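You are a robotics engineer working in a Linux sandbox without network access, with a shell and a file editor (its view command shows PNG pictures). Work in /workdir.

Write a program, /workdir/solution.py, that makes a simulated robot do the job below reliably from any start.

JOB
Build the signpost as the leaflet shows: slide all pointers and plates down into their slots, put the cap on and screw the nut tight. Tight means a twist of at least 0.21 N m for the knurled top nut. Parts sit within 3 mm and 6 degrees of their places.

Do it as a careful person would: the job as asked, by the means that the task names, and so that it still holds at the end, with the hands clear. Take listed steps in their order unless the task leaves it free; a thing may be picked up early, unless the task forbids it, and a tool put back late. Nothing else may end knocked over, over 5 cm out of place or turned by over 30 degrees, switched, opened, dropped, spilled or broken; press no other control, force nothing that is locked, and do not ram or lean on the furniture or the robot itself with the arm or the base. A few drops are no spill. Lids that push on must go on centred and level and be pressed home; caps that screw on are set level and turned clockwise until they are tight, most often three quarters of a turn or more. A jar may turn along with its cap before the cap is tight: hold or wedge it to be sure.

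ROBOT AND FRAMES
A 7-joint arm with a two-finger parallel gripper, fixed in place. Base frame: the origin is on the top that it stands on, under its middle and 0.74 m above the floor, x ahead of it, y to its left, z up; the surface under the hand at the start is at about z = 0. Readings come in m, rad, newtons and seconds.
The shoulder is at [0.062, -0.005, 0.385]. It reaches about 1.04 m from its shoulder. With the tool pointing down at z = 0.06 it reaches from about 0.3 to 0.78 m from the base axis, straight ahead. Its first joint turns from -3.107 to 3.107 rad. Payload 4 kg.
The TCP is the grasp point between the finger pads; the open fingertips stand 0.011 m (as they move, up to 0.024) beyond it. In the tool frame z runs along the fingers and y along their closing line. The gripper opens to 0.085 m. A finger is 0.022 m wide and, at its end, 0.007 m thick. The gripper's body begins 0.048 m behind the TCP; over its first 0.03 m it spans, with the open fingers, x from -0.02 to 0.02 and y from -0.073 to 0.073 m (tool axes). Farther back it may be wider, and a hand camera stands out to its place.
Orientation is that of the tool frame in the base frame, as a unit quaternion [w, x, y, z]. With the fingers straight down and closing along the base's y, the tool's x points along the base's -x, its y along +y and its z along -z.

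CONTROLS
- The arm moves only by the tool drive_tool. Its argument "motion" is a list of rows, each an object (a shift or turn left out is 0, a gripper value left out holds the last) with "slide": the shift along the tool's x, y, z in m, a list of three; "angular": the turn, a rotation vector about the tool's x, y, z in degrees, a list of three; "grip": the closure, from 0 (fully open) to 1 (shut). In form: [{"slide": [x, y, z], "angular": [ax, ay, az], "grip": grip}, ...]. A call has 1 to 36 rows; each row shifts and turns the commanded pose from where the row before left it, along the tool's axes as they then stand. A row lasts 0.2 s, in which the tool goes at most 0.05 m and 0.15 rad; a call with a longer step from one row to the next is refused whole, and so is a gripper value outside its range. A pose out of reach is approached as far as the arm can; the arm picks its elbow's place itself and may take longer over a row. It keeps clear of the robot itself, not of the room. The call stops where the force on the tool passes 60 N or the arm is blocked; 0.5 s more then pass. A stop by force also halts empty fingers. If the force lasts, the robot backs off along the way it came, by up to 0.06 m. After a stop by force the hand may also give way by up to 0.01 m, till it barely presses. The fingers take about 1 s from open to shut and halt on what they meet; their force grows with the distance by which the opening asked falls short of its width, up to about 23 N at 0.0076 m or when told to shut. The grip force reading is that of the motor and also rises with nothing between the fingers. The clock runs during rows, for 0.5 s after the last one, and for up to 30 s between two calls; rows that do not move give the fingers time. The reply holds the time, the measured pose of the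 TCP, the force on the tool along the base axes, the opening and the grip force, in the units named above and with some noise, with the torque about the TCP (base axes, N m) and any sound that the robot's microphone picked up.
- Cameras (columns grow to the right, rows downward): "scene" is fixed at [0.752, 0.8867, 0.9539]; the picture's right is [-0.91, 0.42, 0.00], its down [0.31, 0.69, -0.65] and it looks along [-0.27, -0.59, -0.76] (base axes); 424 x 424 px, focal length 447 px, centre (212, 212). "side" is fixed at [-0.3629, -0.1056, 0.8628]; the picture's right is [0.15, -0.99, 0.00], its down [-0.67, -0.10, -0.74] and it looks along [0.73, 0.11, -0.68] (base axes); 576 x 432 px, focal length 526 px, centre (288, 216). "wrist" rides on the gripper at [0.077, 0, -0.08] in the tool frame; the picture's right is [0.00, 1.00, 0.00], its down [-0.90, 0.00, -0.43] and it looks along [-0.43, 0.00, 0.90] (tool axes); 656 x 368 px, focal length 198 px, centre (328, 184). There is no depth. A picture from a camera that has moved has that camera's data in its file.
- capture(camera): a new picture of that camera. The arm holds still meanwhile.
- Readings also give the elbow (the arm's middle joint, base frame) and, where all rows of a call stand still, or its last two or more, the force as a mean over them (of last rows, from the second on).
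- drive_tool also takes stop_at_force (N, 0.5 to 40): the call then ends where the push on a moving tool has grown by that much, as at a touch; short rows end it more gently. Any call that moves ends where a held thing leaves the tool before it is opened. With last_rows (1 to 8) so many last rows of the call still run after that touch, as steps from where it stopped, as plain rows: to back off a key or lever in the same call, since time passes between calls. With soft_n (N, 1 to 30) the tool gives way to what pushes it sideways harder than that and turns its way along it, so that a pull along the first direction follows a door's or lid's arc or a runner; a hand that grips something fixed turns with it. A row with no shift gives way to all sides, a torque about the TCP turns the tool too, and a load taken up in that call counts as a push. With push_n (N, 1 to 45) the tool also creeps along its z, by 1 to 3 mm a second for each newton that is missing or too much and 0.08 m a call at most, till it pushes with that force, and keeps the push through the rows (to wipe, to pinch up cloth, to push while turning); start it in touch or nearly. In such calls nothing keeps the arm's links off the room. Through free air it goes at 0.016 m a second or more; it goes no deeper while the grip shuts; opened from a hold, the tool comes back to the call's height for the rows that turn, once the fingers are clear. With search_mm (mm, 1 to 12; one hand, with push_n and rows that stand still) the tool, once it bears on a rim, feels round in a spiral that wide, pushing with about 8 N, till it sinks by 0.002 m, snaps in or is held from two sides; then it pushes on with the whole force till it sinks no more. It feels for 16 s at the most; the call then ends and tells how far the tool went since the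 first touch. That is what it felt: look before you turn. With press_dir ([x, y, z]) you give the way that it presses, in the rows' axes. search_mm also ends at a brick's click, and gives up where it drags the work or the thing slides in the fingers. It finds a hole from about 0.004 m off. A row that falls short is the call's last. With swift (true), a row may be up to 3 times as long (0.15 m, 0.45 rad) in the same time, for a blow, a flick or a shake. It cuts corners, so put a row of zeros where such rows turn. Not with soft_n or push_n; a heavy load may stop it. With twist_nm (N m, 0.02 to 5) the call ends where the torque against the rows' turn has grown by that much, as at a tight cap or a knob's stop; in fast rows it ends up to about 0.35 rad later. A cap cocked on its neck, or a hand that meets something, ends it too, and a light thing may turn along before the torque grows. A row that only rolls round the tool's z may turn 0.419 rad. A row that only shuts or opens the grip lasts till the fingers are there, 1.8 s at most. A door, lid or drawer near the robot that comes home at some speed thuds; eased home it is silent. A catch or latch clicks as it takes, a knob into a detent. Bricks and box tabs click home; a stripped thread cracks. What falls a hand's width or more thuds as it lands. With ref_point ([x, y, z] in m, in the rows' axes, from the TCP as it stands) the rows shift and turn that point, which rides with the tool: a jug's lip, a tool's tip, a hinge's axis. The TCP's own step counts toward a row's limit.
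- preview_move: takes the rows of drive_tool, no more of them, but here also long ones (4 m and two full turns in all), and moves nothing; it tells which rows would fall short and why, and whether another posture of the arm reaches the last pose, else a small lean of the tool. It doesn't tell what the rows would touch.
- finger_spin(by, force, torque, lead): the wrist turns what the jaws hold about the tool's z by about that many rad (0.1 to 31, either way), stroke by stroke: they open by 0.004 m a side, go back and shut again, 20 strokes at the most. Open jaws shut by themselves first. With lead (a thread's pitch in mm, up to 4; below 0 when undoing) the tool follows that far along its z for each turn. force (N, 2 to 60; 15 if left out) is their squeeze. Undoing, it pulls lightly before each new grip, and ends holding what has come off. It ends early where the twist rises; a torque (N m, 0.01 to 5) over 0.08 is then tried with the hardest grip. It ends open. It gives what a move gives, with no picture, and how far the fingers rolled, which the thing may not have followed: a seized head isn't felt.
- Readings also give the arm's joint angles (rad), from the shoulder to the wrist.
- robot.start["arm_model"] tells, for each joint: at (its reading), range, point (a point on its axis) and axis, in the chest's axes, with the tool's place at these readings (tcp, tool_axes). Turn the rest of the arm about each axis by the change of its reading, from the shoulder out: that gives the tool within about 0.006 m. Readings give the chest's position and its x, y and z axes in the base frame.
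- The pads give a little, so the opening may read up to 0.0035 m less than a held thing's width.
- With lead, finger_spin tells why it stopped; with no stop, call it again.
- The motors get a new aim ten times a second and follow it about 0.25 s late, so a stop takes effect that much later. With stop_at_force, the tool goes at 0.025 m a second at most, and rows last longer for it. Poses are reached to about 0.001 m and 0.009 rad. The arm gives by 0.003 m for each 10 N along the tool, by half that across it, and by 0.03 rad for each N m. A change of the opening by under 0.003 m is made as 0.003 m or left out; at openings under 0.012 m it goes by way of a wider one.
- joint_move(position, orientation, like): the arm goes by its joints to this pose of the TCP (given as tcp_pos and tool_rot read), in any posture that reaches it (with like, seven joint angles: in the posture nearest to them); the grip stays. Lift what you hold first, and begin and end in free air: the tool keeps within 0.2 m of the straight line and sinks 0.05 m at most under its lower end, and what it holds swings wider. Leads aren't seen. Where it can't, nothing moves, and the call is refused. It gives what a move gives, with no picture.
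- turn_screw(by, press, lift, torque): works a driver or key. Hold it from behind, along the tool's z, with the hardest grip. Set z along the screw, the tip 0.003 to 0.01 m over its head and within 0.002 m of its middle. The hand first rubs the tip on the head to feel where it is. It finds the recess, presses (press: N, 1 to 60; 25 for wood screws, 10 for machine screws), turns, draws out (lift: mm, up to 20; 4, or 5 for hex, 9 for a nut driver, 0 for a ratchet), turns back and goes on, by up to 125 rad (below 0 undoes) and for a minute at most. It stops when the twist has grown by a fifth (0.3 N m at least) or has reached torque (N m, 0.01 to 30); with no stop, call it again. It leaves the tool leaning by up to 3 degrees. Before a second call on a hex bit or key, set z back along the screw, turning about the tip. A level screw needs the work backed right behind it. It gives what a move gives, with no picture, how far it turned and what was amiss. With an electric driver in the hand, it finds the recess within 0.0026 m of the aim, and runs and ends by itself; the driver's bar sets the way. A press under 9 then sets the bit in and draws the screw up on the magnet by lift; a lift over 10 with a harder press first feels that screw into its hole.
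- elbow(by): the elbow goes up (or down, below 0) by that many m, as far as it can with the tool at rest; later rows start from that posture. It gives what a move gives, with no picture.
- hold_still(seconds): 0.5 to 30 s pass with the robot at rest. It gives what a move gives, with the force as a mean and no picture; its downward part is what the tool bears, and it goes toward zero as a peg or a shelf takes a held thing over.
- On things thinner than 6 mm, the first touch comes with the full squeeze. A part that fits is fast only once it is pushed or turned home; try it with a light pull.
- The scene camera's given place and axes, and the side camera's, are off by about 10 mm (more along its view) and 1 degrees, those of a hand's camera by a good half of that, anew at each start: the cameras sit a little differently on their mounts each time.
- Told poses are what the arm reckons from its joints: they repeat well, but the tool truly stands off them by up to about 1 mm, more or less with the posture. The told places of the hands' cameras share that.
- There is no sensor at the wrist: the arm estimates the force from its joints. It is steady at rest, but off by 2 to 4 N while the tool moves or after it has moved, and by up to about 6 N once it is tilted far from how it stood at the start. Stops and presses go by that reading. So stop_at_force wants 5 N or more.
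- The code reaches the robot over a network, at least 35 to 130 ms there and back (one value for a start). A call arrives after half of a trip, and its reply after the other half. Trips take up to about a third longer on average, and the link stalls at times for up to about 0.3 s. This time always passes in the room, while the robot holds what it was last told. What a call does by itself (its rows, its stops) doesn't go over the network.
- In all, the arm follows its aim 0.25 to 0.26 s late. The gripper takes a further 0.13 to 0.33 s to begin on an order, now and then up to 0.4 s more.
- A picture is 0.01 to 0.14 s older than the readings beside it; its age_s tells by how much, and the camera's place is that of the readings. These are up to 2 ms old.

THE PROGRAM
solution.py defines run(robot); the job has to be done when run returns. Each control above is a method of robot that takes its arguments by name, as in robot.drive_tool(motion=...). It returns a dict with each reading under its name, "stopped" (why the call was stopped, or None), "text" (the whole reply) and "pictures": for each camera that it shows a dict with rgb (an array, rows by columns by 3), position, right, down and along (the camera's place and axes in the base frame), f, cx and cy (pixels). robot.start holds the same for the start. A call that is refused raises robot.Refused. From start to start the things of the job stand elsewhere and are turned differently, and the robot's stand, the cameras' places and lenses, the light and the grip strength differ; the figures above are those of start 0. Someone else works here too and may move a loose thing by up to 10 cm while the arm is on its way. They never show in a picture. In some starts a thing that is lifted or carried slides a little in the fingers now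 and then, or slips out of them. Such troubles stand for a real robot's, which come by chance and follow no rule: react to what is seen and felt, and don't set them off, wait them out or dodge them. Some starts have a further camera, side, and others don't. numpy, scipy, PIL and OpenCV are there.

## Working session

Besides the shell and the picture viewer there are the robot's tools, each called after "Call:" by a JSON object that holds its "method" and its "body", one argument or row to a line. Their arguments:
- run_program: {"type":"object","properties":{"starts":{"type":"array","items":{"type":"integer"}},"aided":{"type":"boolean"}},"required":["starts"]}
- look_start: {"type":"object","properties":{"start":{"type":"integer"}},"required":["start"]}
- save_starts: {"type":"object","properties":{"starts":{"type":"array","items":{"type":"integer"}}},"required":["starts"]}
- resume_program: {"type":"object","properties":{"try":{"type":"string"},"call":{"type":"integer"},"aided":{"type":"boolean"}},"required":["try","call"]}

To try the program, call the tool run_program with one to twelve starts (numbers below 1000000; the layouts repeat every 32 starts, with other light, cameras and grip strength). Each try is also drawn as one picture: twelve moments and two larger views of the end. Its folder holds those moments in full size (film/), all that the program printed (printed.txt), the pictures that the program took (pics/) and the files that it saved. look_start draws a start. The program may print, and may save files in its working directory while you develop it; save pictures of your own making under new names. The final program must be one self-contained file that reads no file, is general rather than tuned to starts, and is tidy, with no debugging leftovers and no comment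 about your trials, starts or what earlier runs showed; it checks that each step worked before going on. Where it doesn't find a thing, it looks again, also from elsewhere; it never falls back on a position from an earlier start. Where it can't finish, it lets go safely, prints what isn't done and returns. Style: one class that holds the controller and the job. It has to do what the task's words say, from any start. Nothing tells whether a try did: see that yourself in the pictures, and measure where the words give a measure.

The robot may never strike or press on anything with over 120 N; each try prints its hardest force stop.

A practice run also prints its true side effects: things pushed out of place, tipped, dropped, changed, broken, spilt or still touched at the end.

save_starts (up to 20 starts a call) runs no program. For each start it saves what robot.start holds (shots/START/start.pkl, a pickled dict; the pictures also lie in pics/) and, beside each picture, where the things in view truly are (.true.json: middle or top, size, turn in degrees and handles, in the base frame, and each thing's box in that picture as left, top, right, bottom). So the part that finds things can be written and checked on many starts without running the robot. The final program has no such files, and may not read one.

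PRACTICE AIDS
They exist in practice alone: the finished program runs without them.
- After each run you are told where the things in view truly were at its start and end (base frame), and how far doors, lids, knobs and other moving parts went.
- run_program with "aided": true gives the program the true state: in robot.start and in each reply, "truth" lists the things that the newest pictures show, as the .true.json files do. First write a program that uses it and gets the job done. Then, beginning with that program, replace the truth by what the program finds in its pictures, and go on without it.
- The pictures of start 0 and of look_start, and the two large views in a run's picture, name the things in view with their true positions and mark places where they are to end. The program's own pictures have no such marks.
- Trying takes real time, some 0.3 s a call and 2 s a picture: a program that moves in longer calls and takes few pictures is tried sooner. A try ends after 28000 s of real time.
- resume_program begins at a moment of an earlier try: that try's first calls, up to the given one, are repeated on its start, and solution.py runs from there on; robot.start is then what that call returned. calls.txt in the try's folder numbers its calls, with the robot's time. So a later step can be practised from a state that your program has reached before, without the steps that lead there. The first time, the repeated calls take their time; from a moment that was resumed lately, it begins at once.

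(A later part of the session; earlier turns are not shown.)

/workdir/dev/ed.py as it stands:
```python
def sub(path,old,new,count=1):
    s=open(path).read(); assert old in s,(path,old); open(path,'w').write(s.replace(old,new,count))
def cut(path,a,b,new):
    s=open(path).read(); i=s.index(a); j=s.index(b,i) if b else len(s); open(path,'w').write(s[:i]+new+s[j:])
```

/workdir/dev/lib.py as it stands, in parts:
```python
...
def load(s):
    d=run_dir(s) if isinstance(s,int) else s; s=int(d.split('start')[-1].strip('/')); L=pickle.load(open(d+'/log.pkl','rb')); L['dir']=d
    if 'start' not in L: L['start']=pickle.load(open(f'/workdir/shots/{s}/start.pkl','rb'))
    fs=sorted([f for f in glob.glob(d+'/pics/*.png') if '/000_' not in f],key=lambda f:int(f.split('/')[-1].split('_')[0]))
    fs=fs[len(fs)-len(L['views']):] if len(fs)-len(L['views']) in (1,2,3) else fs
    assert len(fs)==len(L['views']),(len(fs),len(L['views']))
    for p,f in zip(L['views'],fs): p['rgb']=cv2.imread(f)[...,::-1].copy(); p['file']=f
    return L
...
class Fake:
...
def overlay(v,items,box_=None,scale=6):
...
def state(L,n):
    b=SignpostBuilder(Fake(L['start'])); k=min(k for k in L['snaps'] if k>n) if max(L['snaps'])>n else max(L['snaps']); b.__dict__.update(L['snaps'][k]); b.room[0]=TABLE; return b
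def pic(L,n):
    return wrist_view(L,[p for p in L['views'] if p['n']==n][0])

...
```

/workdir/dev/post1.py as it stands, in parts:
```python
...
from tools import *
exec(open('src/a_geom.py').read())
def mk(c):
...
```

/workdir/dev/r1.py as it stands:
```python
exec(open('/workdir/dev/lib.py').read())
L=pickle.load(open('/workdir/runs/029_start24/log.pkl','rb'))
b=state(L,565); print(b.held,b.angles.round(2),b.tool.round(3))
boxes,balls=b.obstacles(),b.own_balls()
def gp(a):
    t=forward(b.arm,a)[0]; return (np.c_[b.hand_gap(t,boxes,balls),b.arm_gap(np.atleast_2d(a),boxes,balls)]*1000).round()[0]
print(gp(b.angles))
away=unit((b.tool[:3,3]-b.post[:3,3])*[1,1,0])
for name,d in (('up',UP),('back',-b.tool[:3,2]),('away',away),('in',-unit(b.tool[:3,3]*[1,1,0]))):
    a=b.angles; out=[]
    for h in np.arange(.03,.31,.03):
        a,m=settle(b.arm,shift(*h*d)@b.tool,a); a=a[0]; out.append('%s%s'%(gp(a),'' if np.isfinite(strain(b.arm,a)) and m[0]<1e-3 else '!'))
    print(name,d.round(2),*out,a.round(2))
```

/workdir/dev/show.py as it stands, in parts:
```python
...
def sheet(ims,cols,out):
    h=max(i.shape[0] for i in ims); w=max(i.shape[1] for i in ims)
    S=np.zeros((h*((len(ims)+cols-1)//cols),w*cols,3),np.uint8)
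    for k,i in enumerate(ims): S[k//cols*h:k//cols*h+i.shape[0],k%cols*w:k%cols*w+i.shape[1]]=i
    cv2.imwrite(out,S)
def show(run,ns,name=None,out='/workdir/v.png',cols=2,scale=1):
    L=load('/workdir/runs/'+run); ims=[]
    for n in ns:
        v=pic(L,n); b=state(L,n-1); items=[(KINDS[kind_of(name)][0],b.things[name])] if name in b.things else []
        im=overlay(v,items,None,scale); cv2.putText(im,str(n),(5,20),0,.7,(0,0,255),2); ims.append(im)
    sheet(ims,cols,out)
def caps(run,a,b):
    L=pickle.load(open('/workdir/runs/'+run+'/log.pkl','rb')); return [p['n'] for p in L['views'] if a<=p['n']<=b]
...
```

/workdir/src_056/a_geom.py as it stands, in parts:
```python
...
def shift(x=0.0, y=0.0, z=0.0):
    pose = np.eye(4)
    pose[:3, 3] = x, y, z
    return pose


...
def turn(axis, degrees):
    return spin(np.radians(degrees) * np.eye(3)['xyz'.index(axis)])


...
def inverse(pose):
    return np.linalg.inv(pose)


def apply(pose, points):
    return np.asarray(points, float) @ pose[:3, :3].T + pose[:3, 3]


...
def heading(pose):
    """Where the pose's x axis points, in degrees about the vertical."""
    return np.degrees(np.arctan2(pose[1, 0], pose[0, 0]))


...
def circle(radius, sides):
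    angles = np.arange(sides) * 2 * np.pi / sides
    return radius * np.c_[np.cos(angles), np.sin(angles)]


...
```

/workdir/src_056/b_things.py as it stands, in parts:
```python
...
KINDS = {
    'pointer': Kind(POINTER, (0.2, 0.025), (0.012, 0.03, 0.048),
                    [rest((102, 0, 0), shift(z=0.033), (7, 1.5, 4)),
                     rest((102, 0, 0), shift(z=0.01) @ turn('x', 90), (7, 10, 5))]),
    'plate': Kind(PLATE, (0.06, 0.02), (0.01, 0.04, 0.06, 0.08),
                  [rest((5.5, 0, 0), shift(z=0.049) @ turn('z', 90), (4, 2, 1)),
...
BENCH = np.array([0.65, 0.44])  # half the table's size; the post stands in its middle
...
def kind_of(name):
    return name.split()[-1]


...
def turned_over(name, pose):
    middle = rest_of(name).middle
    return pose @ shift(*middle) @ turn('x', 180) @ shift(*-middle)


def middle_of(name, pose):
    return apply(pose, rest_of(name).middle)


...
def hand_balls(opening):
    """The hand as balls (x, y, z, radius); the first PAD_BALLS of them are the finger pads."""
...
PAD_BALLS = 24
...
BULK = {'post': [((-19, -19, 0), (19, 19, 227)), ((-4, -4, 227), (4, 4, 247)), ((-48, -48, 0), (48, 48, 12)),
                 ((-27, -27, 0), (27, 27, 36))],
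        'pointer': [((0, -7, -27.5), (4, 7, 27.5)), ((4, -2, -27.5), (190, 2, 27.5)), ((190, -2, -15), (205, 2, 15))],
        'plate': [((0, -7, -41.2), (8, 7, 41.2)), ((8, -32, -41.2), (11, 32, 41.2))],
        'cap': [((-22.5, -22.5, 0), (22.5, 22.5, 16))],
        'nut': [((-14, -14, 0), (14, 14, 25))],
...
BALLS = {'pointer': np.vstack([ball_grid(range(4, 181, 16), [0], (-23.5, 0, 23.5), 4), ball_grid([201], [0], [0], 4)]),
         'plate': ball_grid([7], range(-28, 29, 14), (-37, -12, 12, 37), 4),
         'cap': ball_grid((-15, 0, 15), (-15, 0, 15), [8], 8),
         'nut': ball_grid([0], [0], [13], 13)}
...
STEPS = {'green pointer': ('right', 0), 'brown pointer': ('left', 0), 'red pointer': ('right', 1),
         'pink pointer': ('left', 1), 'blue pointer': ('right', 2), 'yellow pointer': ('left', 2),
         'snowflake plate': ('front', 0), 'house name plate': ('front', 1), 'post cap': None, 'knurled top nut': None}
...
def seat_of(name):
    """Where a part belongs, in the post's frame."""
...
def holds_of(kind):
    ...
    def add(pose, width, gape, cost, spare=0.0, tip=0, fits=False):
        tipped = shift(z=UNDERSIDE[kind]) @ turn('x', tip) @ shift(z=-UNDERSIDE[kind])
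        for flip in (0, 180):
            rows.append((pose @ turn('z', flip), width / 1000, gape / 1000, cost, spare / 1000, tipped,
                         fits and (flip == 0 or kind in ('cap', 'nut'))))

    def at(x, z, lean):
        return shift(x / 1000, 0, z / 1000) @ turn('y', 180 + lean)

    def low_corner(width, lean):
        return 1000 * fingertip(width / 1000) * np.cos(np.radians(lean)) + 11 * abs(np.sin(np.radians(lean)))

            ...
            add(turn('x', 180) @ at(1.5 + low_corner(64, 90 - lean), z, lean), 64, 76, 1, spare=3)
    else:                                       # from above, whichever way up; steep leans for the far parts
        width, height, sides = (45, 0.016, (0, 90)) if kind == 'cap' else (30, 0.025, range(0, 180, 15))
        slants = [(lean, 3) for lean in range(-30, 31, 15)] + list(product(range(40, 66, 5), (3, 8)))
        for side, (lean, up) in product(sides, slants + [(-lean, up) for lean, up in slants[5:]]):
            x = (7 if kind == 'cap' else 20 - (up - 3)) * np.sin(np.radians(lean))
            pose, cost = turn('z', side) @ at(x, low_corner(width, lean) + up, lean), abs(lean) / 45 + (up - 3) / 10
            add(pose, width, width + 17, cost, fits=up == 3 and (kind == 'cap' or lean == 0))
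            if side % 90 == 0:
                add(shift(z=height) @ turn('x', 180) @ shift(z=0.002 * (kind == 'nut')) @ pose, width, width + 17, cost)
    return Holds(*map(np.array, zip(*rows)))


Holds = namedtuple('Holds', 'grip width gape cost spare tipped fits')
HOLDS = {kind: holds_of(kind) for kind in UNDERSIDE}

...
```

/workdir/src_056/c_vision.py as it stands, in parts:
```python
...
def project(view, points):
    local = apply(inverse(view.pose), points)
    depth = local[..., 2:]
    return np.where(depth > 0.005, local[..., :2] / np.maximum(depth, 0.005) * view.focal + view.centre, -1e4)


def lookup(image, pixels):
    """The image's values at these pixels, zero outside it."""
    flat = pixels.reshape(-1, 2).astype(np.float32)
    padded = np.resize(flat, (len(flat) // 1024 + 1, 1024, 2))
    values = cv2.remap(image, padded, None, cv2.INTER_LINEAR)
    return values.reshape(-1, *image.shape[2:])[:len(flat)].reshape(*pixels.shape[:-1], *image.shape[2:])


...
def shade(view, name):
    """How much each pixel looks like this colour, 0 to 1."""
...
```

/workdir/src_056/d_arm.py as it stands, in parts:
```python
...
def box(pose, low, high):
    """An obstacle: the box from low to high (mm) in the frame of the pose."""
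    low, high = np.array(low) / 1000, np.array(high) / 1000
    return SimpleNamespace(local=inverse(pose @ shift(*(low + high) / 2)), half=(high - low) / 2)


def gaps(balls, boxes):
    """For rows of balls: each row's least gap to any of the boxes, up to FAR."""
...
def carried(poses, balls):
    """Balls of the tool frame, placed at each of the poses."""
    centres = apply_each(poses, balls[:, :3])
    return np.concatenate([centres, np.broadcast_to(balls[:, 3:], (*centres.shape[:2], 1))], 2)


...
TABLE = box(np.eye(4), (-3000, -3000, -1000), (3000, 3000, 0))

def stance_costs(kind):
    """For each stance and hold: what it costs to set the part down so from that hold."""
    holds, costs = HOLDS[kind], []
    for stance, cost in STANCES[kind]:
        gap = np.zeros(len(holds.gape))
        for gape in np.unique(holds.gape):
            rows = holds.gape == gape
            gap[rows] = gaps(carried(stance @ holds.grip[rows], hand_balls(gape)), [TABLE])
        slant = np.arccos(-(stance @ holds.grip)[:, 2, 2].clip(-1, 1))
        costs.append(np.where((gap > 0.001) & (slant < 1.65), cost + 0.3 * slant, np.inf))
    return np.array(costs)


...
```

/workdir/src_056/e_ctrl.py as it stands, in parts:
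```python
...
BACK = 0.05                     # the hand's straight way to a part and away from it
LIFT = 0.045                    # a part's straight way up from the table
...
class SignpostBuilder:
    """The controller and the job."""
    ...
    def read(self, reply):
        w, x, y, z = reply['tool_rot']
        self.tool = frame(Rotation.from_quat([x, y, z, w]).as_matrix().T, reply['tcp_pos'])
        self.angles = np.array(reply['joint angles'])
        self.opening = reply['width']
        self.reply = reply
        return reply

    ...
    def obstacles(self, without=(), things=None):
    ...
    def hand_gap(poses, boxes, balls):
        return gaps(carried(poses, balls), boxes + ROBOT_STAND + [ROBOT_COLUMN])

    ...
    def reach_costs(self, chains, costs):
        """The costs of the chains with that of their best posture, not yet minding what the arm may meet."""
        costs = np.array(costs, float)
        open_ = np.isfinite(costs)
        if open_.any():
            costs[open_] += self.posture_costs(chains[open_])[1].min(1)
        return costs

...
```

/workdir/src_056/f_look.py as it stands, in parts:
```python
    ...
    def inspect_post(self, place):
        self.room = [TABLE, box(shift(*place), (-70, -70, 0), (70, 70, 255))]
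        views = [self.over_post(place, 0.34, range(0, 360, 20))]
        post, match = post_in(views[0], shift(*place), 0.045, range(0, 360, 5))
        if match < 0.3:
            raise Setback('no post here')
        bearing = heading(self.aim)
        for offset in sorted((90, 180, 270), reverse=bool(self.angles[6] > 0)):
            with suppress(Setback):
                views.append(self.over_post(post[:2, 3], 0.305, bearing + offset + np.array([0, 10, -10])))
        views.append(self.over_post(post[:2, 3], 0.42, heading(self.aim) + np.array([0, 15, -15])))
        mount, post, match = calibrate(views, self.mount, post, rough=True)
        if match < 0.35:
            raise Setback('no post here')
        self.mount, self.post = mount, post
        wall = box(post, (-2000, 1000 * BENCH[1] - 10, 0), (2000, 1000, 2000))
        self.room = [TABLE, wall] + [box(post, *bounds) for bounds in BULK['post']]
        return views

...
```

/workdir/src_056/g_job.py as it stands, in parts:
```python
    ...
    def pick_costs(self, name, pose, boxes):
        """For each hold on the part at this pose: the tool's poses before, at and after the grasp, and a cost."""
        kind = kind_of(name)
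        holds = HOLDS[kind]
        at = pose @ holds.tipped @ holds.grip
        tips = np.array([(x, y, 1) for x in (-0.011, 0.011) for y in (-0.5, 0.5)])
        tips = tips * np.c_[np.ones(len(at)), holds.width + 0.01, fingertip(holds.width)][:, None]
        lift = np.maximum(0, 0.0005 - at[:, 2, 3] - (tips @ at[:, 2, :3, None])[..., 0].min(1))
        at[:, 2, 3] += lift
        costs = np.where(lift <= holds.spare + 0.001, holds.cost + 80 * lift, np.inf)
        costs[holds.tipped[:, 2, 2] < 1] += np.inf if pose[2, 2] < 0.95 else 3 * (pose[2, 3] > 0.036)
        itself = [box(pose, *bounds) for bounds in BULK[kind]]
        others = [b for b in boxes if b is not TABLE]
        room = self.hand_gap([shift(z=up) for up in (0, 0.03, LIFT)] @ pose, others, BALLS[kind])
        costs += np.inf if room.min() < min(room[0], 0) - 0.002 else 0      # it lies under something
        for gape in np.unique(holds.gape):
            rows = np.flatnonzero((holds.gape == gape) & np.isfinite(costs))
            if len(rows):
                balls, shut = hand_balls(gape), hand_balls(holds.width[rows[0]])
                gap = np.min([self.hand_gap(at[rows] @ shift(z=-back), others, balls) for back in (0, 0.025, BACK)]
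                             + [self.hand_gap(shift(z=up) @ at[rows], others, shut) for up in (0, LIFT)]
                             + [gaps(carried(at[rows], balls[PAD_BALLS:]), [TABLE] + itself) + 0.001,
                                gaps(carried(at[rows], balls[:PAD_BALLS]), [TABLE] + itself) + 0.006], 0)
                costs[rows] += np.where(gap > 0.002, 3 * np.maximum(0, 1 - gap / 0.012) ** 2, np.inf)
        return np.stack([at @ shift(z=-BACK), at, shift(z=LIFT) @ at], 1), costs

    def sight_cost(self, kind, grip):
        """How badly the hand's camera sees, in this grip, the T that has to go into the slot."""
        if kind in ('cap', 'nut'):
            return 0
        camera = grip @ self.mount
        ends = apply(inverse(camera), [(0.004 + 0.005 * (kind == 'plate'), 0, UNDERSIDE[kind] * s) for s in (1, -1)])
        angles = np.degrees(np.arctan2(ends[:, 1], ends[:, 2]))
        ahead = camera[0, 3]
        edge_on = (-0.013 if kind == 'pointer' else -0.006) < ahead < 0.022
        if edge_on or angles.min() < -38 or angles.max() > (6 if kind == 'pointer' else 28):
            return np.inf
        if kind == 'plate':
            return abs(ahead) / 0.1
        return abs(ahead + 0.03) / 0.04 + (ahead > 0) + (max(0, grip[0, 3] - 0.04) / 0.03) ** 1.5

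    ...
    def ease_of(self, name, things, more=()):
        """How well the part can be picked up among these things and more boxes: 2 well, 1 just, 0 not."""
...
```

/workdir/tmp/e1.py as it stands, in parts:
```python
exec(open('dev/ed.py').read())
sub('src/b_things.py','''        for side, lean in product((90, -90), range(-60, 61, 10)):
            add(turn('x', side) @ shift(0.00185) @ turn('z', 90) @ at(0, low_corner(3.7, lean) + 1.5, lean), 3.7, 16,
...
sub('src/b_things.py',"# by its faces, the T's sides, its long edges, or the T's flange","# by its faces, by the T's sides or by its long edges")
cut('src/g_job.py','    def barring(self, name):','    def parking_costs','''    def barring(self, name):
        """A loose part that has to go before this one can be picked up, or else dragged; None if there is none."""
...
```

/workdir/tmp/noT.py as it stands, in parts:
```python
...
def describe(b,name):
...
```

View /workdir/v.png

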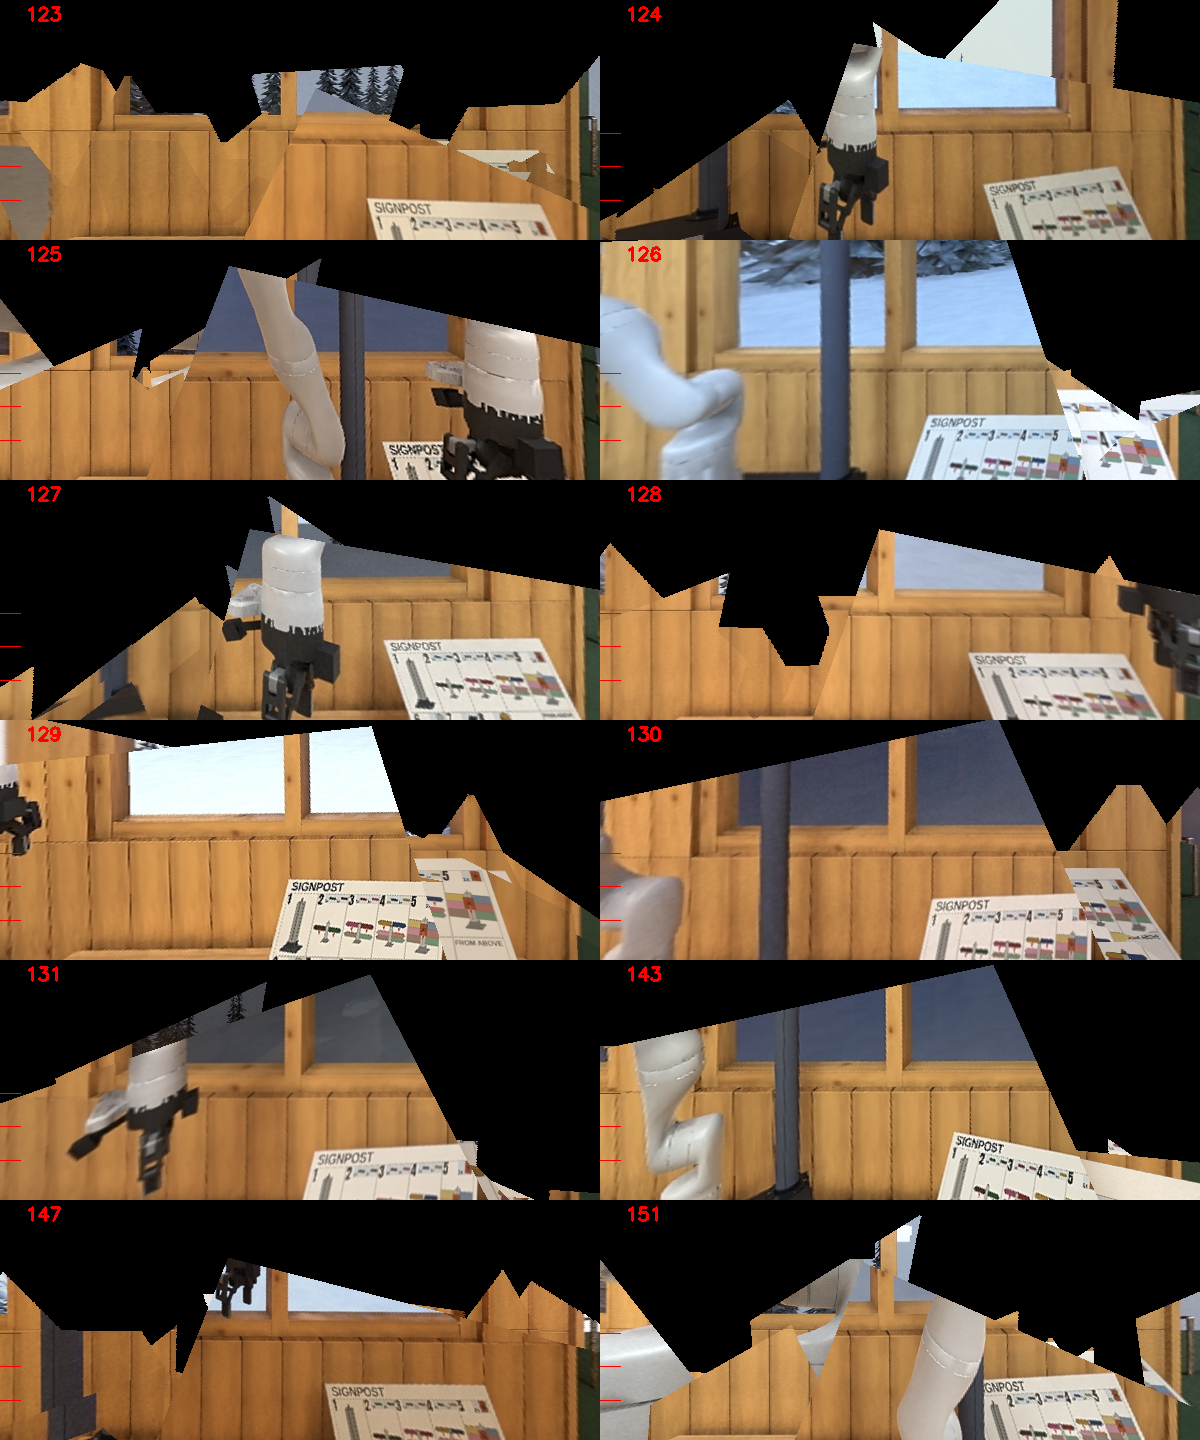

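```bash
cd /workdir && export OMP_NUM_THREADS=1 OPENBLAS_NUM_THREADS=1 && cat > tmp/a.py <<'EOF'
exec(open('dev/show.py').read())
L=load('runs/056_start147'); ims=[]; name='knurled top nut'
ns=[p['n'] for p in L['views'] if 551<p['n']<581]; print(ns)
b=state(L,580); print(apply(inverse(b.post),b.things['leaflet'][:3,3]), apply(inverse(b.post),[0,0,0]))
for n in ns:
    v=pic(L,n); c=project(v,np.array([.206,.682,.013])); print(n,c.round(),lookup(v.clear,c))
    if 0<c[0]<656 and 0<c[1]<368:
        im=overlay(v,[],None,1); cv2.circle(im,tuple(c.astype(int).tolist()),14,(255,0,255),1); ims.append(im)
        ims.append(cv2.cvtColor((shade(v,'yellow')*255).clip(0,255).astype(np.uint8),cv2.COLOR_GRAY2BGR))
sheet(ims[:8],2,'v.png')
EOF
python tmp/a.py
```

```text
[555, 558, 561, 564, 566, 569, 571, 573, 576, 579]
[0.25087985 0.29586409 0.00002542] [-0.54884097  0.1114541   0.        ]Traceback (most recent call last):
  File "/workdir/tmp/a.py", line 6, in <module>
    v=pic(L,n); c=project(v,np.array([.206,.682,.013])); print(n,c.round(),lookup(v.clear,c))
                                                                           ~~~~~~^^^^^^^^^^^
  File "<string>", line 446, in lookup
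TypeError: reshape() takes exactly 1 argument (0 given)
```

View /workdir/v.png

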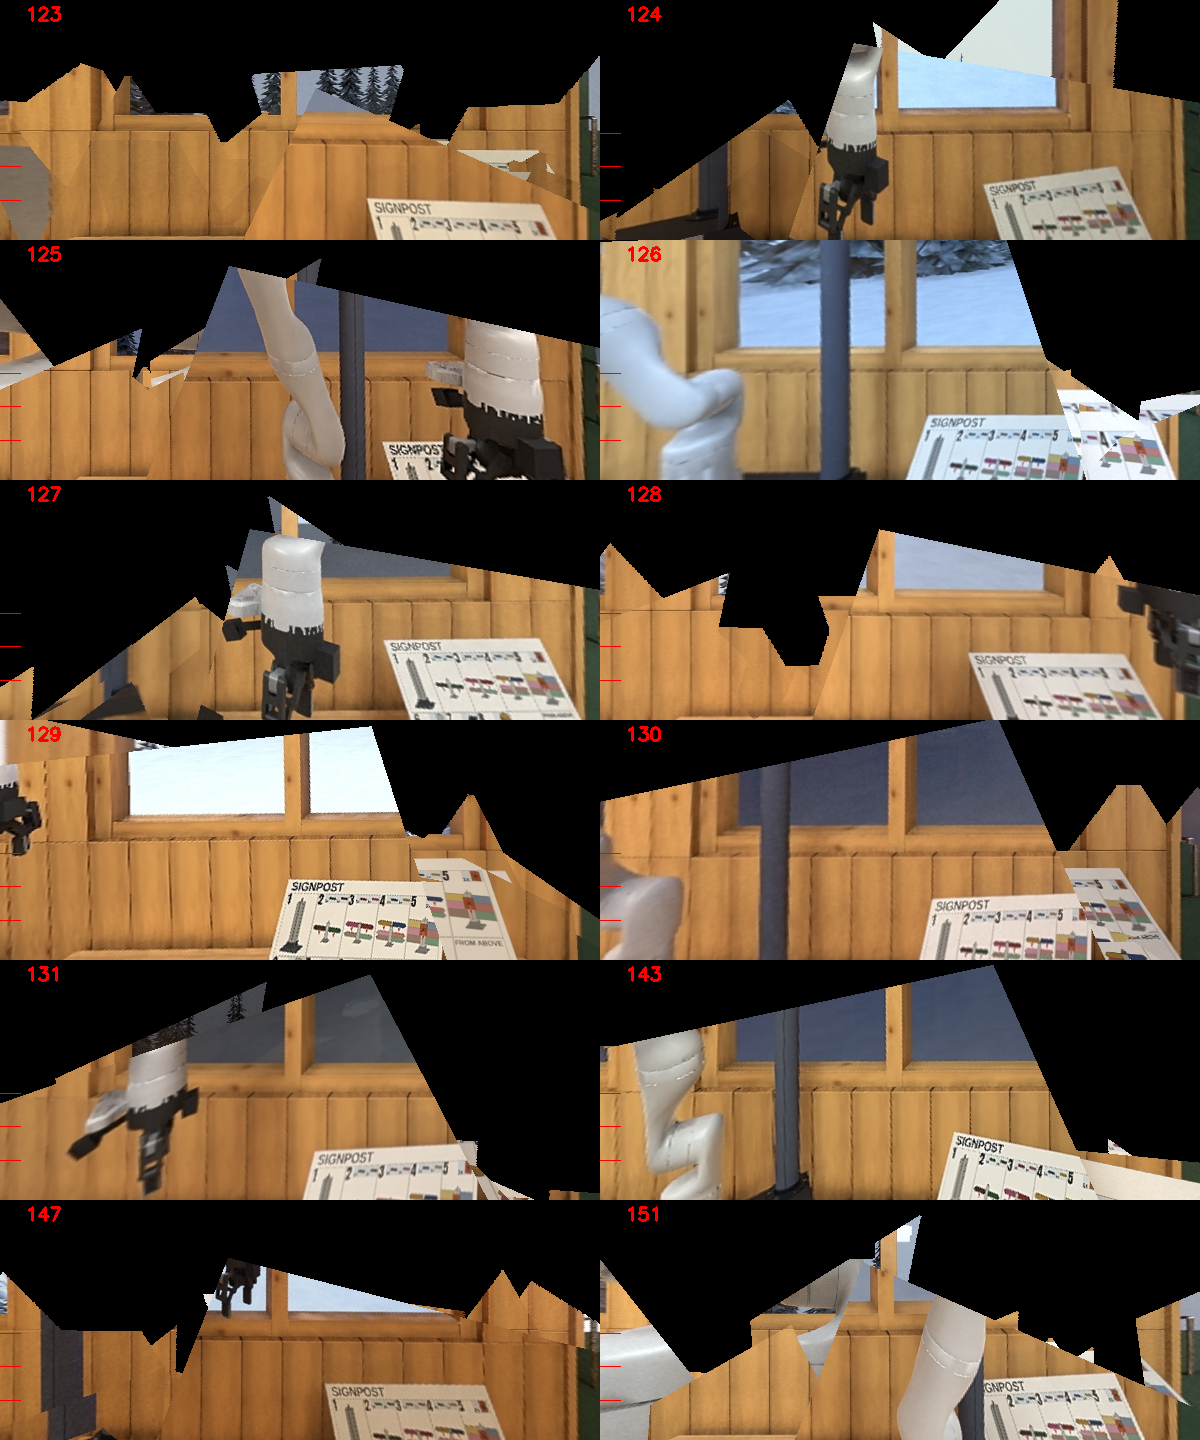

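```bash
cd /workdir && export OMP_NUM_THREADS=1 OPENBLAS_NUM_THREADS=1 && cat > tmp/a.py <<'EOF'
exec(open('dev/show.py').read())
L=load('runs/056_start127'); name='knurled top nut'
for n in (619,632,650,702):
    b=state(L,n); I=inverse(b.post)
    print(n,'nut',apply(I,middle_of(name,b.things[name])).round(3),'robot',apply(I,[0,0,0]).round(2),{k[:7]:(apply(I,p[:3,3])[:2].round(2),round(heading(I@p))) for k,p in b.things.items() if k not in STEPS})
    ch,co=b.pick_costs(name,b.things[name],b.obstacles([name])); print(' holds',np.isfinite(co).sum(),'reach',np.isfinite(b.reach_costs(ch,co)).sum(),'ease',b.ease_of(name,b.things))
ims=[overlay(pic(L,n),[],None,1) for n in caps('056_start127',640,702)[:4]]
sheet(ims,2,'v.png')
EOF
python tmp/a.py
```

```text
619 nut [0.214 0.042 0.012] robot [-0.55  0.21  0.  ] {'leaflet': (array([0.35, 0.28]), 1), 'plate s': (array([-0.06, -0.12]), 7), 'first r': (array([ 0.36, -0.03]), 178), 'second ': (array([-0.38, -0.03]), 176)}
 holds 25 reach 4 ease 0
632 nut [0.225 0.018 0.013] robot [-0.55  0.21  0.  ] {'leaflet': (array([0.35, 0.28]), 1), 'plate s': (array([-0.06, -0.12]), 7), 'first r': (array([ 0.36, -0.03]), 178), 'second ': (array([-0.38, -0.03]), 176)}
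 holds 6 reach 1 ease 1
650 nut [0.226 0.018 0.013] robot [-0.55  0.21  0.  ] {'leaflet': (array([0.35, 0.28]), 1), 'plate s': (array([-0.06, -0.12]), 7), 'first r': (array([ 0.36, -0.03]), 178), 'second ': (array([-0.38, -0.03]), 176)}
 holds 15 reach 0 ease 0
702 nut [ 0.201 -0.003  0.012] robot [-0.55  0.21  0.  ] {'leaflet': (array([0.35, 0.28]), 1), 'plate s': (array([-0.06, -0.12]), 7), 'first r': (array([ 0.36, -0.03]), 178), 'second ': (array([-0.38, -0.03]), 176)}
 holds 0 reach 0 ease 0
```

View /workdir/v.png

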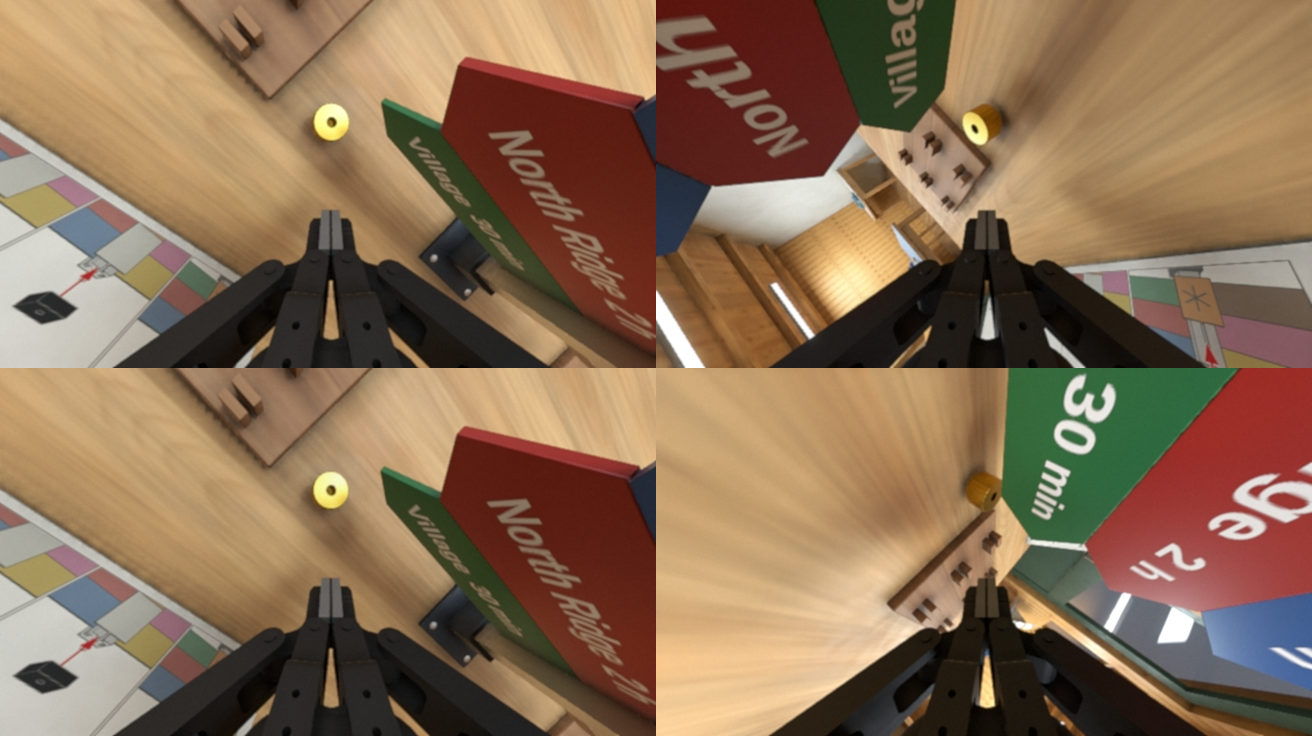

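```bash
cd /workdir && cat dev/mc1.py; cat tmp/noT.py; cat dev/toss.py; cat dev/mkres.py; cat tmp/r1.py
```

```text
exec(open('/workdir/dev/plan1.py').read().split("if __name__")[0])
class Done(Exception): pass
def gtb(b,chains,costs,travel_cost=.1):
    k=b.choose(chains,np.array(costs),b.obstacles(),hand_balls(0))
    if k is None: raise Setback('nodrag')
    return k[0]
SignpostBuilder.go_to_best=gtb; SignpostBuilder.set_fingers=SignpostBuilder.move=SignpostBuilder.drive=lambda *a,**k:None
rng=np.random.default_rng(int(sys.argv[2]))
for s in eval(sys.argv[1]):
    L,b=world(s)
    if b is None: continue
    base=dict(b.things); names=list(STEPS); out=[]; t0=time.time(); cnt=0
    for i,n in enumerate(names):
        r=np.linalg.norm(middle_of(n,base[n])[:2])
        if .33<r<.8: continue
        for k in range(4):
            b.things={**base,**{m:b.post@seat_of(m) for m in names[:i]}}; b.done=names[:i]
            for _ in range(30):
                a=rng.uniform(0,6.28); P=shift(*rng.uniform(.05,.1)*np.array([np.cos(a),np.sin(a)]))@base[n]; P[2,3]-=apply(P,np.vstack(shape_of(n).corners))[:,2].min()
                m=middle_of(n,P)
                if b.hand_gap(P[None],[x for x in b.obstacles([n]) if x is not TABLE],BALLS[kind_of(n)])[0]>.008 and np.linalg.norm(m-b.arm.shoulder)<1.03 and (np.abs(apply(inverse(b.post),m)[:2])<BENCH-.06).all(): break
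            else: continue
            b.things[n]=P; o=''; cnt+=1
            for _ in range(6):
                if b.ease_of(n,b.things): break
                x=b.barring(n)
                if x: o+='B'; b.things.pop(x); continue
                Q=b.things[n]
                try: b.drag(n)
                except Setback: o+='!!'; break
                if Q is b.things[n]: o+='!!0'; break
                o+='D'
            else: o+='!!L'
            if o: out.append('%s(%.3f,%.3f,%.0f)%s'%(n[:4],*m[:2],heading(P),o))
    print(s,cnt,'%.0fs'%(time.time()-t0),' '.join(out),flush=True)
exec(open('dev/lib.py').read())
exec(open('dev/trace.py').read().split('def wrap')[0])
def describe(b,name):
    t=time.time()
    e=b.ease_of(name,b.things)
    if e: return 'ease %d'%e
    x=b.barring(name)
    if x: b.things.pop(x); return 'barring %s (%.0fs) -> '%(x,time.time()-t)+describe(b,name)
    w=b.drags(name,b.things)
    if not w: return 'NOTHING'
    c=b.choose(w[0],w[1],b.obstacles(),hand_balls(0)); ch=w[0][c[0]]; way=(ch[3]-ch[1])[:3,3]
    s='drag at x%.0f by %s lean %.0f cost %.1f (%.0fs) -> '%(apply(inverse(b.things[name]),ch[1][:3,3]+ch[1][:3,2]*.03)[0]*1000,way[:2].round(3),np.degrees(np.arccos(-ch[1][2,2])),w[1][c[0]],time.time()-t)
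    b.things[name]=shift(*way)@b.things[name]; b.depth=getattr(b,'depth',0)+1
    return s+(describe(b,name) if b.depth<6 else 'LOOP')
if __name__=='__main__':
  for run,n,name in [('052_start111',174,'brown'),('052_start112',310,'red'),('052_start113',288,'blue'),('052_start115',177,'brown'),('029_start19',152,'brown'),('029_start18',140,'red'),('029_start18',300,'blue'),('030_start49',553,'blue'),('023_start20',162,'red'),('023_start19',214,'brown'),('052_start119',127,'green')]:
    name+=' pointer'
    L=pickle.load(open('runs/'+run+'/log.pkl','rb'))
    m=[p['n'] for p in L['views'] if p['n']<n][-1]
    b=state(L,m); b.held=None; pose=b.things[name]
    print(run,n,name,middle_of(name,pose).round(3),pose[2,:3].round(2),describe(b,name),flush=True)
def toss(b,name,rot,height,lean=None):
    kind=kind_of(name); H=HOLDS[kind]
    L=np.degrees(np.arccos(-H.grip[:,2,2]))
    b.pick(name,b.locate(name),np.abs(L-lean)/5)
    lean_way=-H.grip[b.hold][:3,2]*[1,1,0]
    if np.linalg.norm(lean_way)>.1: rot=spin(np.cross(unit(lean_way),UP)*np.radians(rot))
    else: rot=turn('y',rot)
    spots=apply(b.post,np.insert(grid_of((BENCH[0]-.15,.05),(BENCH[1]-.15,.05)),2,0,axis=1)); spots=spots[np.abs(np.linalg.norm(spots,axis=1)-.52)<.13]
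    others=[o for o in b.obstacles() if o is not TABLE]
    room=b.hand_gap(np.array([shift(*s) for s in spots]),others,np.array([[0,0,0,.04]]))
    mid=KINDS[kind][3][0].middle
    poses=np.array([shift(*s[:2],height)@turn('z',t)@rot@shift(*-mid) for s in spots for t in range(0,360,30)])
    at=poses@inverse(b.in_hand); ok=b.hand_gap(at,b.obstacles(),b.own_balls())>.006
    k=b.go_to_best(at[:,None],np.where(ok,np.repeat(-40*room,12),np.inf),.1)
    b.set_fingers(.085); b.robot.hold_still(seconds=2)
    b.opening=0
    try: b.check_grip()
    except Setback: pass
    b.opening=.085; b.drive([shift(z=.06)@b.aim]); note(b.robot.n,'TOSSED',name,b.things[name][:3,3].round(3))
import sys,pickle,base64,glob
exec(open('/workdir/dev/lib.py').read())
def build(run,n,script,done=()):
    L=pickle.load(open(f'/workdir/runs/{run}/log.pkl','rb'))
    k=max(k for k in L['snaps'] if k<=n); state={'snap':L['snaps'][k],'start':L['start']}
    src=''.join(open(f).read() for f in sorted(glob.glob('/workdir/src/*.py')))+open('/workdir/dev/debug.py').read()+open('/workdir/dev/trace.py').read()
    src+='\nimport base64\nSTATE=pickle.loads(base64.b64decode(%r))\n'%base64.b64encode(pickle.dumps(state))
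    src+='''
def resumed(robot):
    robot.start={**STATE['start'],**robot.start}
    spy=Spy(robot); spy.n=%d; b=SignpostBuilder(spy); b.__dict__.update(STATE['snap']); b.aim=b.tool; b.room[0]=TABLE
    return b
'''%n
    open('/workdir/solution.py','w').write(src+open(script).read()); print('snap',k,state['snap']['held'],state['snap']['done'])
build(sys.argv[1],int(sys.argv[2]),sys.argv[3])
def run(robot):
    b=resumed(robot); b.read(robot.start); b.aim=b.tool
    try:
        todo=[n for n in STEPS if n not in b.done]
        if b.on_post: todo=todo[:2]
        else: todo=todo[:1]
        for n in todo: note('BUILT',n,b.attempt(b.build,n))
    except Exception: note(traceback.format_exc())
    finally: finish(b)
```

```bash
cd /workdir && export OMP_NUM_THREADS=1 OPENBLAS_NUM_THREADS=1 && sed -n 1,30p dev/plan1.py; cat > dev/mc2.py <<'EOF'
# python dev/mc2.py part parts n kinds : parts that fall near the finished sign
exec(open('/workdir/tmp/noT.py').read().split("if __name__")[0])
import os
if not os.path.exists('/tmp/worlds.pkl'):
    W={}
    for d in sorted(glob.glob('runs/0[2-5]*_start*')):
        try: L=pickle.load(open(d+'/log.pkl','rb'))
        except Exception: continue
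        S=[s for k,s in sorted(L.get('snaps',{}).items()) if len(s.get('done',[]))==8 and 'angles' in s and len(s['things'])>=13]
        if S: W[int(d.split('start')[1])%32]=(L['start'],S[0])
    pickle.dump(W,open('/tmp/worlds.pkl','wb'))
W=pickle.load(open('/tmp/worlds.pkl','rb'))
def world(s,name):
    b=SignpostBuilder(Fake(W[s][0])); b.__dict__.update(W[s][1]); b.held=b.on_post=None
    b.room=[TABLE]+b.room[1:] if 'fixtures' not in globals() else fixtures(b.post)
    k=list(STEPS).index(name); b.done=list(STEPS)[:k]
    b.things={**{n:p for n,p in b.things.items() if n not in STEPS},**{n:b.post@seat_of(n) for n in b.done}}
    return b
if __name__=='__main__':
  for s in sorted(W)[int(sys.argv[1])::int(sys.argv[2])]:
    rng=np.random.default_rng(s); out=[]; t0=time.time()
    for name in sys.argv[4].split(','):
      name=[n for n in STEPS if name in n][0]
      for k in range(int(sys.argv[3])):
        b=world(s,name); K=KINDS[kind_of(name)]
        while 1:
            xy=rng.uniform(-1,1,2)*[.28,.1]; r=rng.integers(len(K.rests)); r=1 if kind_of(name) in('pointer','plate') else r
            P=b.post@shift(*xy)@turn('z',rng.uniform(0,360))@K.rests[r].pose
            if rng.random()<.5 and kind_of(name)!='nut': P=turned_over(name,P)
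            P[2,3]-=apply(P,np.vstack(K.shape.corners))[:,2].min()
            if b.hand_gap(P[None],[x for x in b.obstacles([name]) if x is not TABLE],BALLS[kind_of(name)])[0]>.001: break
        b.things[name]=P; d=describe(b,name); rad=np.linalg.norm(middle_of(name,P)[:2])
        print('#',s,name[:4],k,xy.round(2),'r%.2f'%rad,'rest',r,d,flush=True)
EOF
timeout 560 python dev/mc2.py 0 2 6 nut > tmp/M0.txt & timeout 560 python dev/mc2.py 1 2 6 nut > tmp/M1.txt; wait; cat tmp/M0.txt tmp/M1.txt | wc -l; cat tmp/M0.txt tmp/M1.txt | grep -c drag;  cat tmp/M0.txt tmp/M1.txt | grep -E 'NOTHING|LOOP' | cut -c1-120
```

```text
exec(open('/workdir/dev/lib.py').read())
def world(s):
    L=load(s)
    if L['post'] is None: return None,None
    b=SignpostBuilder(Fake(L['start'])); P=b.post=L['post']; b.mount=frame([[0,1,0],[-.903,0,-.4297],[-.4297,0,.903]],[.077,0,-.08])
    b.room=[TABLE,box(P,(-2000,430,0),(2000,1000,2000))]+[box(P,*bd) for bd in BULK['post']]
    for n,t in L['truth'].items():
        if n in STEPS:
            Q=truth_pose(t)
            if t['tilt']>45 or t['tilt']>3:
                vs=[wrist_view(L,p) for p in L['views'] if p['cam']=='wrist']; rng=np.random.default_rng(0)
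                sc,R=place_at(vs,n,shift(*t['centre'][:2])@turn('z',t['yaw']),rng)
                Q=R@turn('x',180*(R[2,2]<-.7)) if np.linalg.norm(middle_of(n,R)-t['centre'])<.008 else Q@turn('x',90*(t['tilt']>45))
            b.things[n]=Q
    b.things['leaflet']=truth_pose(L['truth']['leaflet'])@shift(z=-.1325)
    b.things['plate stand']=truth_pose(L['truth']['plate stand'])@shift(z=-.013)
    R={tuple(np.round(t['centre'],1)):t for p in L['views'] for t in p['truth'] or [] if t['name']=='pointer stand'}
    for n,t in zip(('first rack','second rack'),R.values()): b.things[n]=truth_pose(t)@shift(z=-.014)
    return L,b
def hs(kind,h):
    H=HOLDS[kind]; g=H.grip[h]; z=-g[:3,2]
    return '(x%.0f l%.0f%s%s%s)'%(g[0,3]*1000,np.degrees(np.arctan2(z[0],np.hypot(z[1],z[2]))),'' if H.fits[h] else '*',' edge' if kind=='pointer' and H.width[h]>.01 else ' T' if H.width[h]<.0039 else '',' tip' if H.tipped[h,2,2]<1 else '')
def sim_pick(b,n,extra):
    ch,c=b.pick_costs(n,b.things[n],b.obstacles([n])); k=b.choose(ch,c+extra,b.obstacles(),hand_balls(.05))
    if k is None: raise Setback('NOHOLD '+n)
    b.held,b.hold,b.in_hand=n,k[0],inverse(HOLDS[kind_of(n)].grip[k[0]]); b.angles=k[1]; b.tool=ch[k[0],2]; b.opening=HOLDS[kind_of(n)].width[k[0]]
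    return hs(kind_of(n),k[0])
def sim_park(b):
    ch,c,ps=b.parking_costs(b.held,b.hold_costs(b.held)[0]); k=b.choose(ch,c,b.obstacles(),b.own_balls(),.3)
    if k is None: raise Setback('NOPARK '+b.held)
112
23
# 6 knur 0 [0.07 0.03] r0.68 rest 1 NOTHING
# 6 knur 1 [0.18 0.06] r0.79 rest 2 drag at x2 by [ 0.012 -0.038] lean 25 cost 7.6 (26s) -> NOTHING
# 6 knur 2 [ 0.2  -0.01] r0.77 rest 1 drag at x18 by [-0.096  0.028] lean 50 cost 6.0 (12s) -> NOTHING
# 10 knur 4 [-0.2   0.08] r0.23 rest 2 drag at x-26 by [0.056 0.042] lean 50 cost 4.6 (33s) -> drag at x-25 by [0.032 0.
# 12 knur 0 [-0.14  0.09] r0.17 rest 0 NOTHING
# 1 knur 5 [0.07 0.06] r0.69 rest 2 drag at x0 by [ 0.026 -0.03 ] lean 25 cost 1.0 (20s) -> NOTHING
# 5 knur 1 [-0.07 -0.02] r0.29 rest 1 NOTHING
# 11 knur 1 [ 0.07 -0.03] r0.65 rest 0 drag at x21 by [0.001 0.04 ] lean 50 cost 3.9 (27s) -> NOTHING
# 11 knur 3 [0.18 0.01] r0.76 rest 2 drag at x5 by [-0.038  0.011] lean 50 cost 7.1 (26s) -> NOTHING
# 15 knur 3 [-0.27  0.08] r0.15 rest 2 NOTHING
# 21 knur 2 [0.2  0.04] r0.43 rest 2 drag at x26 by [-0.023  0.033] lean 25 cost 3.6 (19s) -> NOTHING
# 23 knur 0 [0.11 0.03] r0.28 rest 0 NOTHING
# 23 knur 3 [0.07 0.05] r0.23 rest 0 NOTHING
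# 23 knur 5 [-0.14  0.02] r0.19 rest 1 NOTHING
```

```bash
cd /workdir && export OMP_NUM_THREADS=1 OPENBLAS_NUM_THREADS=1 && cat > tmp/e.py <<'EOF'
exec(open('dev/ed.py').read())
A,B,D,E,F,G,C='src/a_geom.py','src/b_things.py','src/d_arm.py','src/e_ctrl.py','src/f_look.py','src/g_job.py','src/c_vision.py'
sub(B,"""            if side % 90 == 0:
                add(shift(z=height) @ turn('x', 180) @ shift(z=0.002 * (kind == 'nut')) @ pose, width, width + 17, cost)
""","""            add(shift(z=height) @ turn('x', 180) @ shift(z=0.002 * (kind == 'nut')) @ pose, width, width + 17, cost)
        for side in range(0, 360, 15) if kind == 'nut' else ():         # on its side, by its rim or by its ends
            up = shift(z=0.0125) @ turn('z', side) @ turn('y', 90)
            add(up @ at(3.5, low_corner(30, 0) - 9, 0), 30, 47, 1)
            add(up @ turn('z', 90) @ at(0, low_corner(25, 0) - 6, 0), 25, 42, 1.5)
""")
sub(D,"""def stance_costs(kind):""",'''def fixtures(post):
    """The table, the wall behind it with its window frame, and the post."""
    wall = [((-2000, 458, 0), (2000, 1000, 2000)), ((-2000, 430, 280), (2000, 1000, 2000))]
    return [TABLE] + [box(post, *bounds) for bounds in wall + BULK['post']]


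def stance_costs(kind):''')
sub(F,"""        self.mount, self.post = mount, post
        wall = box(post, (-2000, 1000 * BENCH[1] - 10, 0), (2000, 1000, 2000))
        self.room = [TABLE, wall] + [box(post, *bounds) for bounds in BULK['post']]
""","""        self.mount, self.post, self.room = mount, post, fixtures(post)
""")
cut(G,"        room = self.hand_gap([shift(z=up) for up in (0, 0.03, LIFT)]","    def sight_cost",'''        snug = min(self.hand_gap(pose[None], others, BALLS[kind])[0], 0) - 0.002
        out = np.tile(shift(z=LIFT), (len(at), 1, 1))
        covered = self.hand_gap([shift(z=0.03), shift(z=LIFT)] @ pose, others, BALLS[kind]).min() < snug
        for gape in np.unique(holds.gape):
            rows = np.flatnonzero((holds.gape == gape) & np.isfinite(costs))
            if len(rows):
                balls, shut = hand_balls(gape), hand_balls(holds.width[rows[0]])
                gap = np.min([self.hand_gap(at[rows] @ shift(z=-back), others, balls) for back in (0, 0.025, BACK)]
                             + [self.hand_gap(at[rows], others, shut),
                                gaps(carried(at[rows], balls[PAD_BALLS:]), [TABLE] + itself) + 0.001,
                                gaps(carried(at[rows], balls[:PAD_BALLS]), [TABLE] + itself) + 0.006], 0)
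                above = np.where(covered, 0, self.hand_gap(out[rows] @ at[rows], others, shut))
                gap = np.where(above > 0.002, np.minimum(gap, above), gap)
                costs[rows] += np.where(gap > 0.002, 3 * np.maximum(0, 1 - gap / 0.012) ** 2, np.inf)
                for row in rows[(above <= 0.002) & (gap > 0.002)]:      # from under something: back the way it came
                    way = np.array([shift(*-back * at[row, :3, 2]) for back in (0.012, 0.025, 0.038, BACK)])
                    room = self.hand_gap(way @ pose, others, BALLS[kind])
                    out[row] = way[-1]
                    costs[row] += 2 if room.min() > snug and room[-1] > 0.002 else np.inf
        return np.stack([at @ shift(z=-BACK), at, out @ at], 1), costs

''')
EOF
python tmp/e.py; awk 'length>120' src/*.py; sed -i 's/fixtures(b.post)$/fixtures(b.post)/' dev/mc2.py
cat >> dev/lib.py <<'EOF'
_state=state
def state(L,n):
    b=_state(L,n)
    if b.post is not None: b.room=fixtures(b.post)
    return b
EOF
timeout 570 python dev/mc2.py 0 2 6 nut > tmp/N0.txt & timeout 570 python dev/mc2.py 1 2 6 nut > tmp/N1.txt; wait; cat tmp/N0.txt tmp/N1.txt | wc -l; cat tmp/N0.txt tmp/N1.txt | grep -c drag;  cat tmp/N0.txt tmp/N1.txt | grep -E 'NOTHING|LOOP' | cut -c1-120
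```

```text
165
12
# 6 knur 0 [0.07 0.03] r0.68 rest 1 NOTHING
# 12 knur 0 [-0.14  0.09] r0.17 rest 0 NOTHING
# 12 knur 1 [-0.15  0.03] r0.23 rest 0 NOTHING
# 26 knur 1 [0.24 0.09] r0.86 rest 0 NOTHING
# 1 knur 5 [0.07 0.06] r0.69 rest 2 drag at x0 by [ 0.026 -0.03 ] lean 25 cost 1.0 (43s) -> NOTHING
# 5 knur 1 [-0.07 -0.02] r0.29 rest 1 NOTHING
# 15 knur 3 [-0.27  0.08] r0.15 rest 2 NOTHING
# 23 knur 0 [0.11 0.03] r0.28 rest 0 NOTHING
# 23 knur 3 [0.07 0.05] r0.23 rest 0 NOTHING
# 23 knur 5 [-0.14  0.02] r0.19 rest 1 NOTHING
# 27 knur 2 [ 0.25 -0.02] r0.41 rest 1 drag at x24 by [ 0.007 -0.039] lean 50 cost 4.2 (16s) -> NOTHING
```

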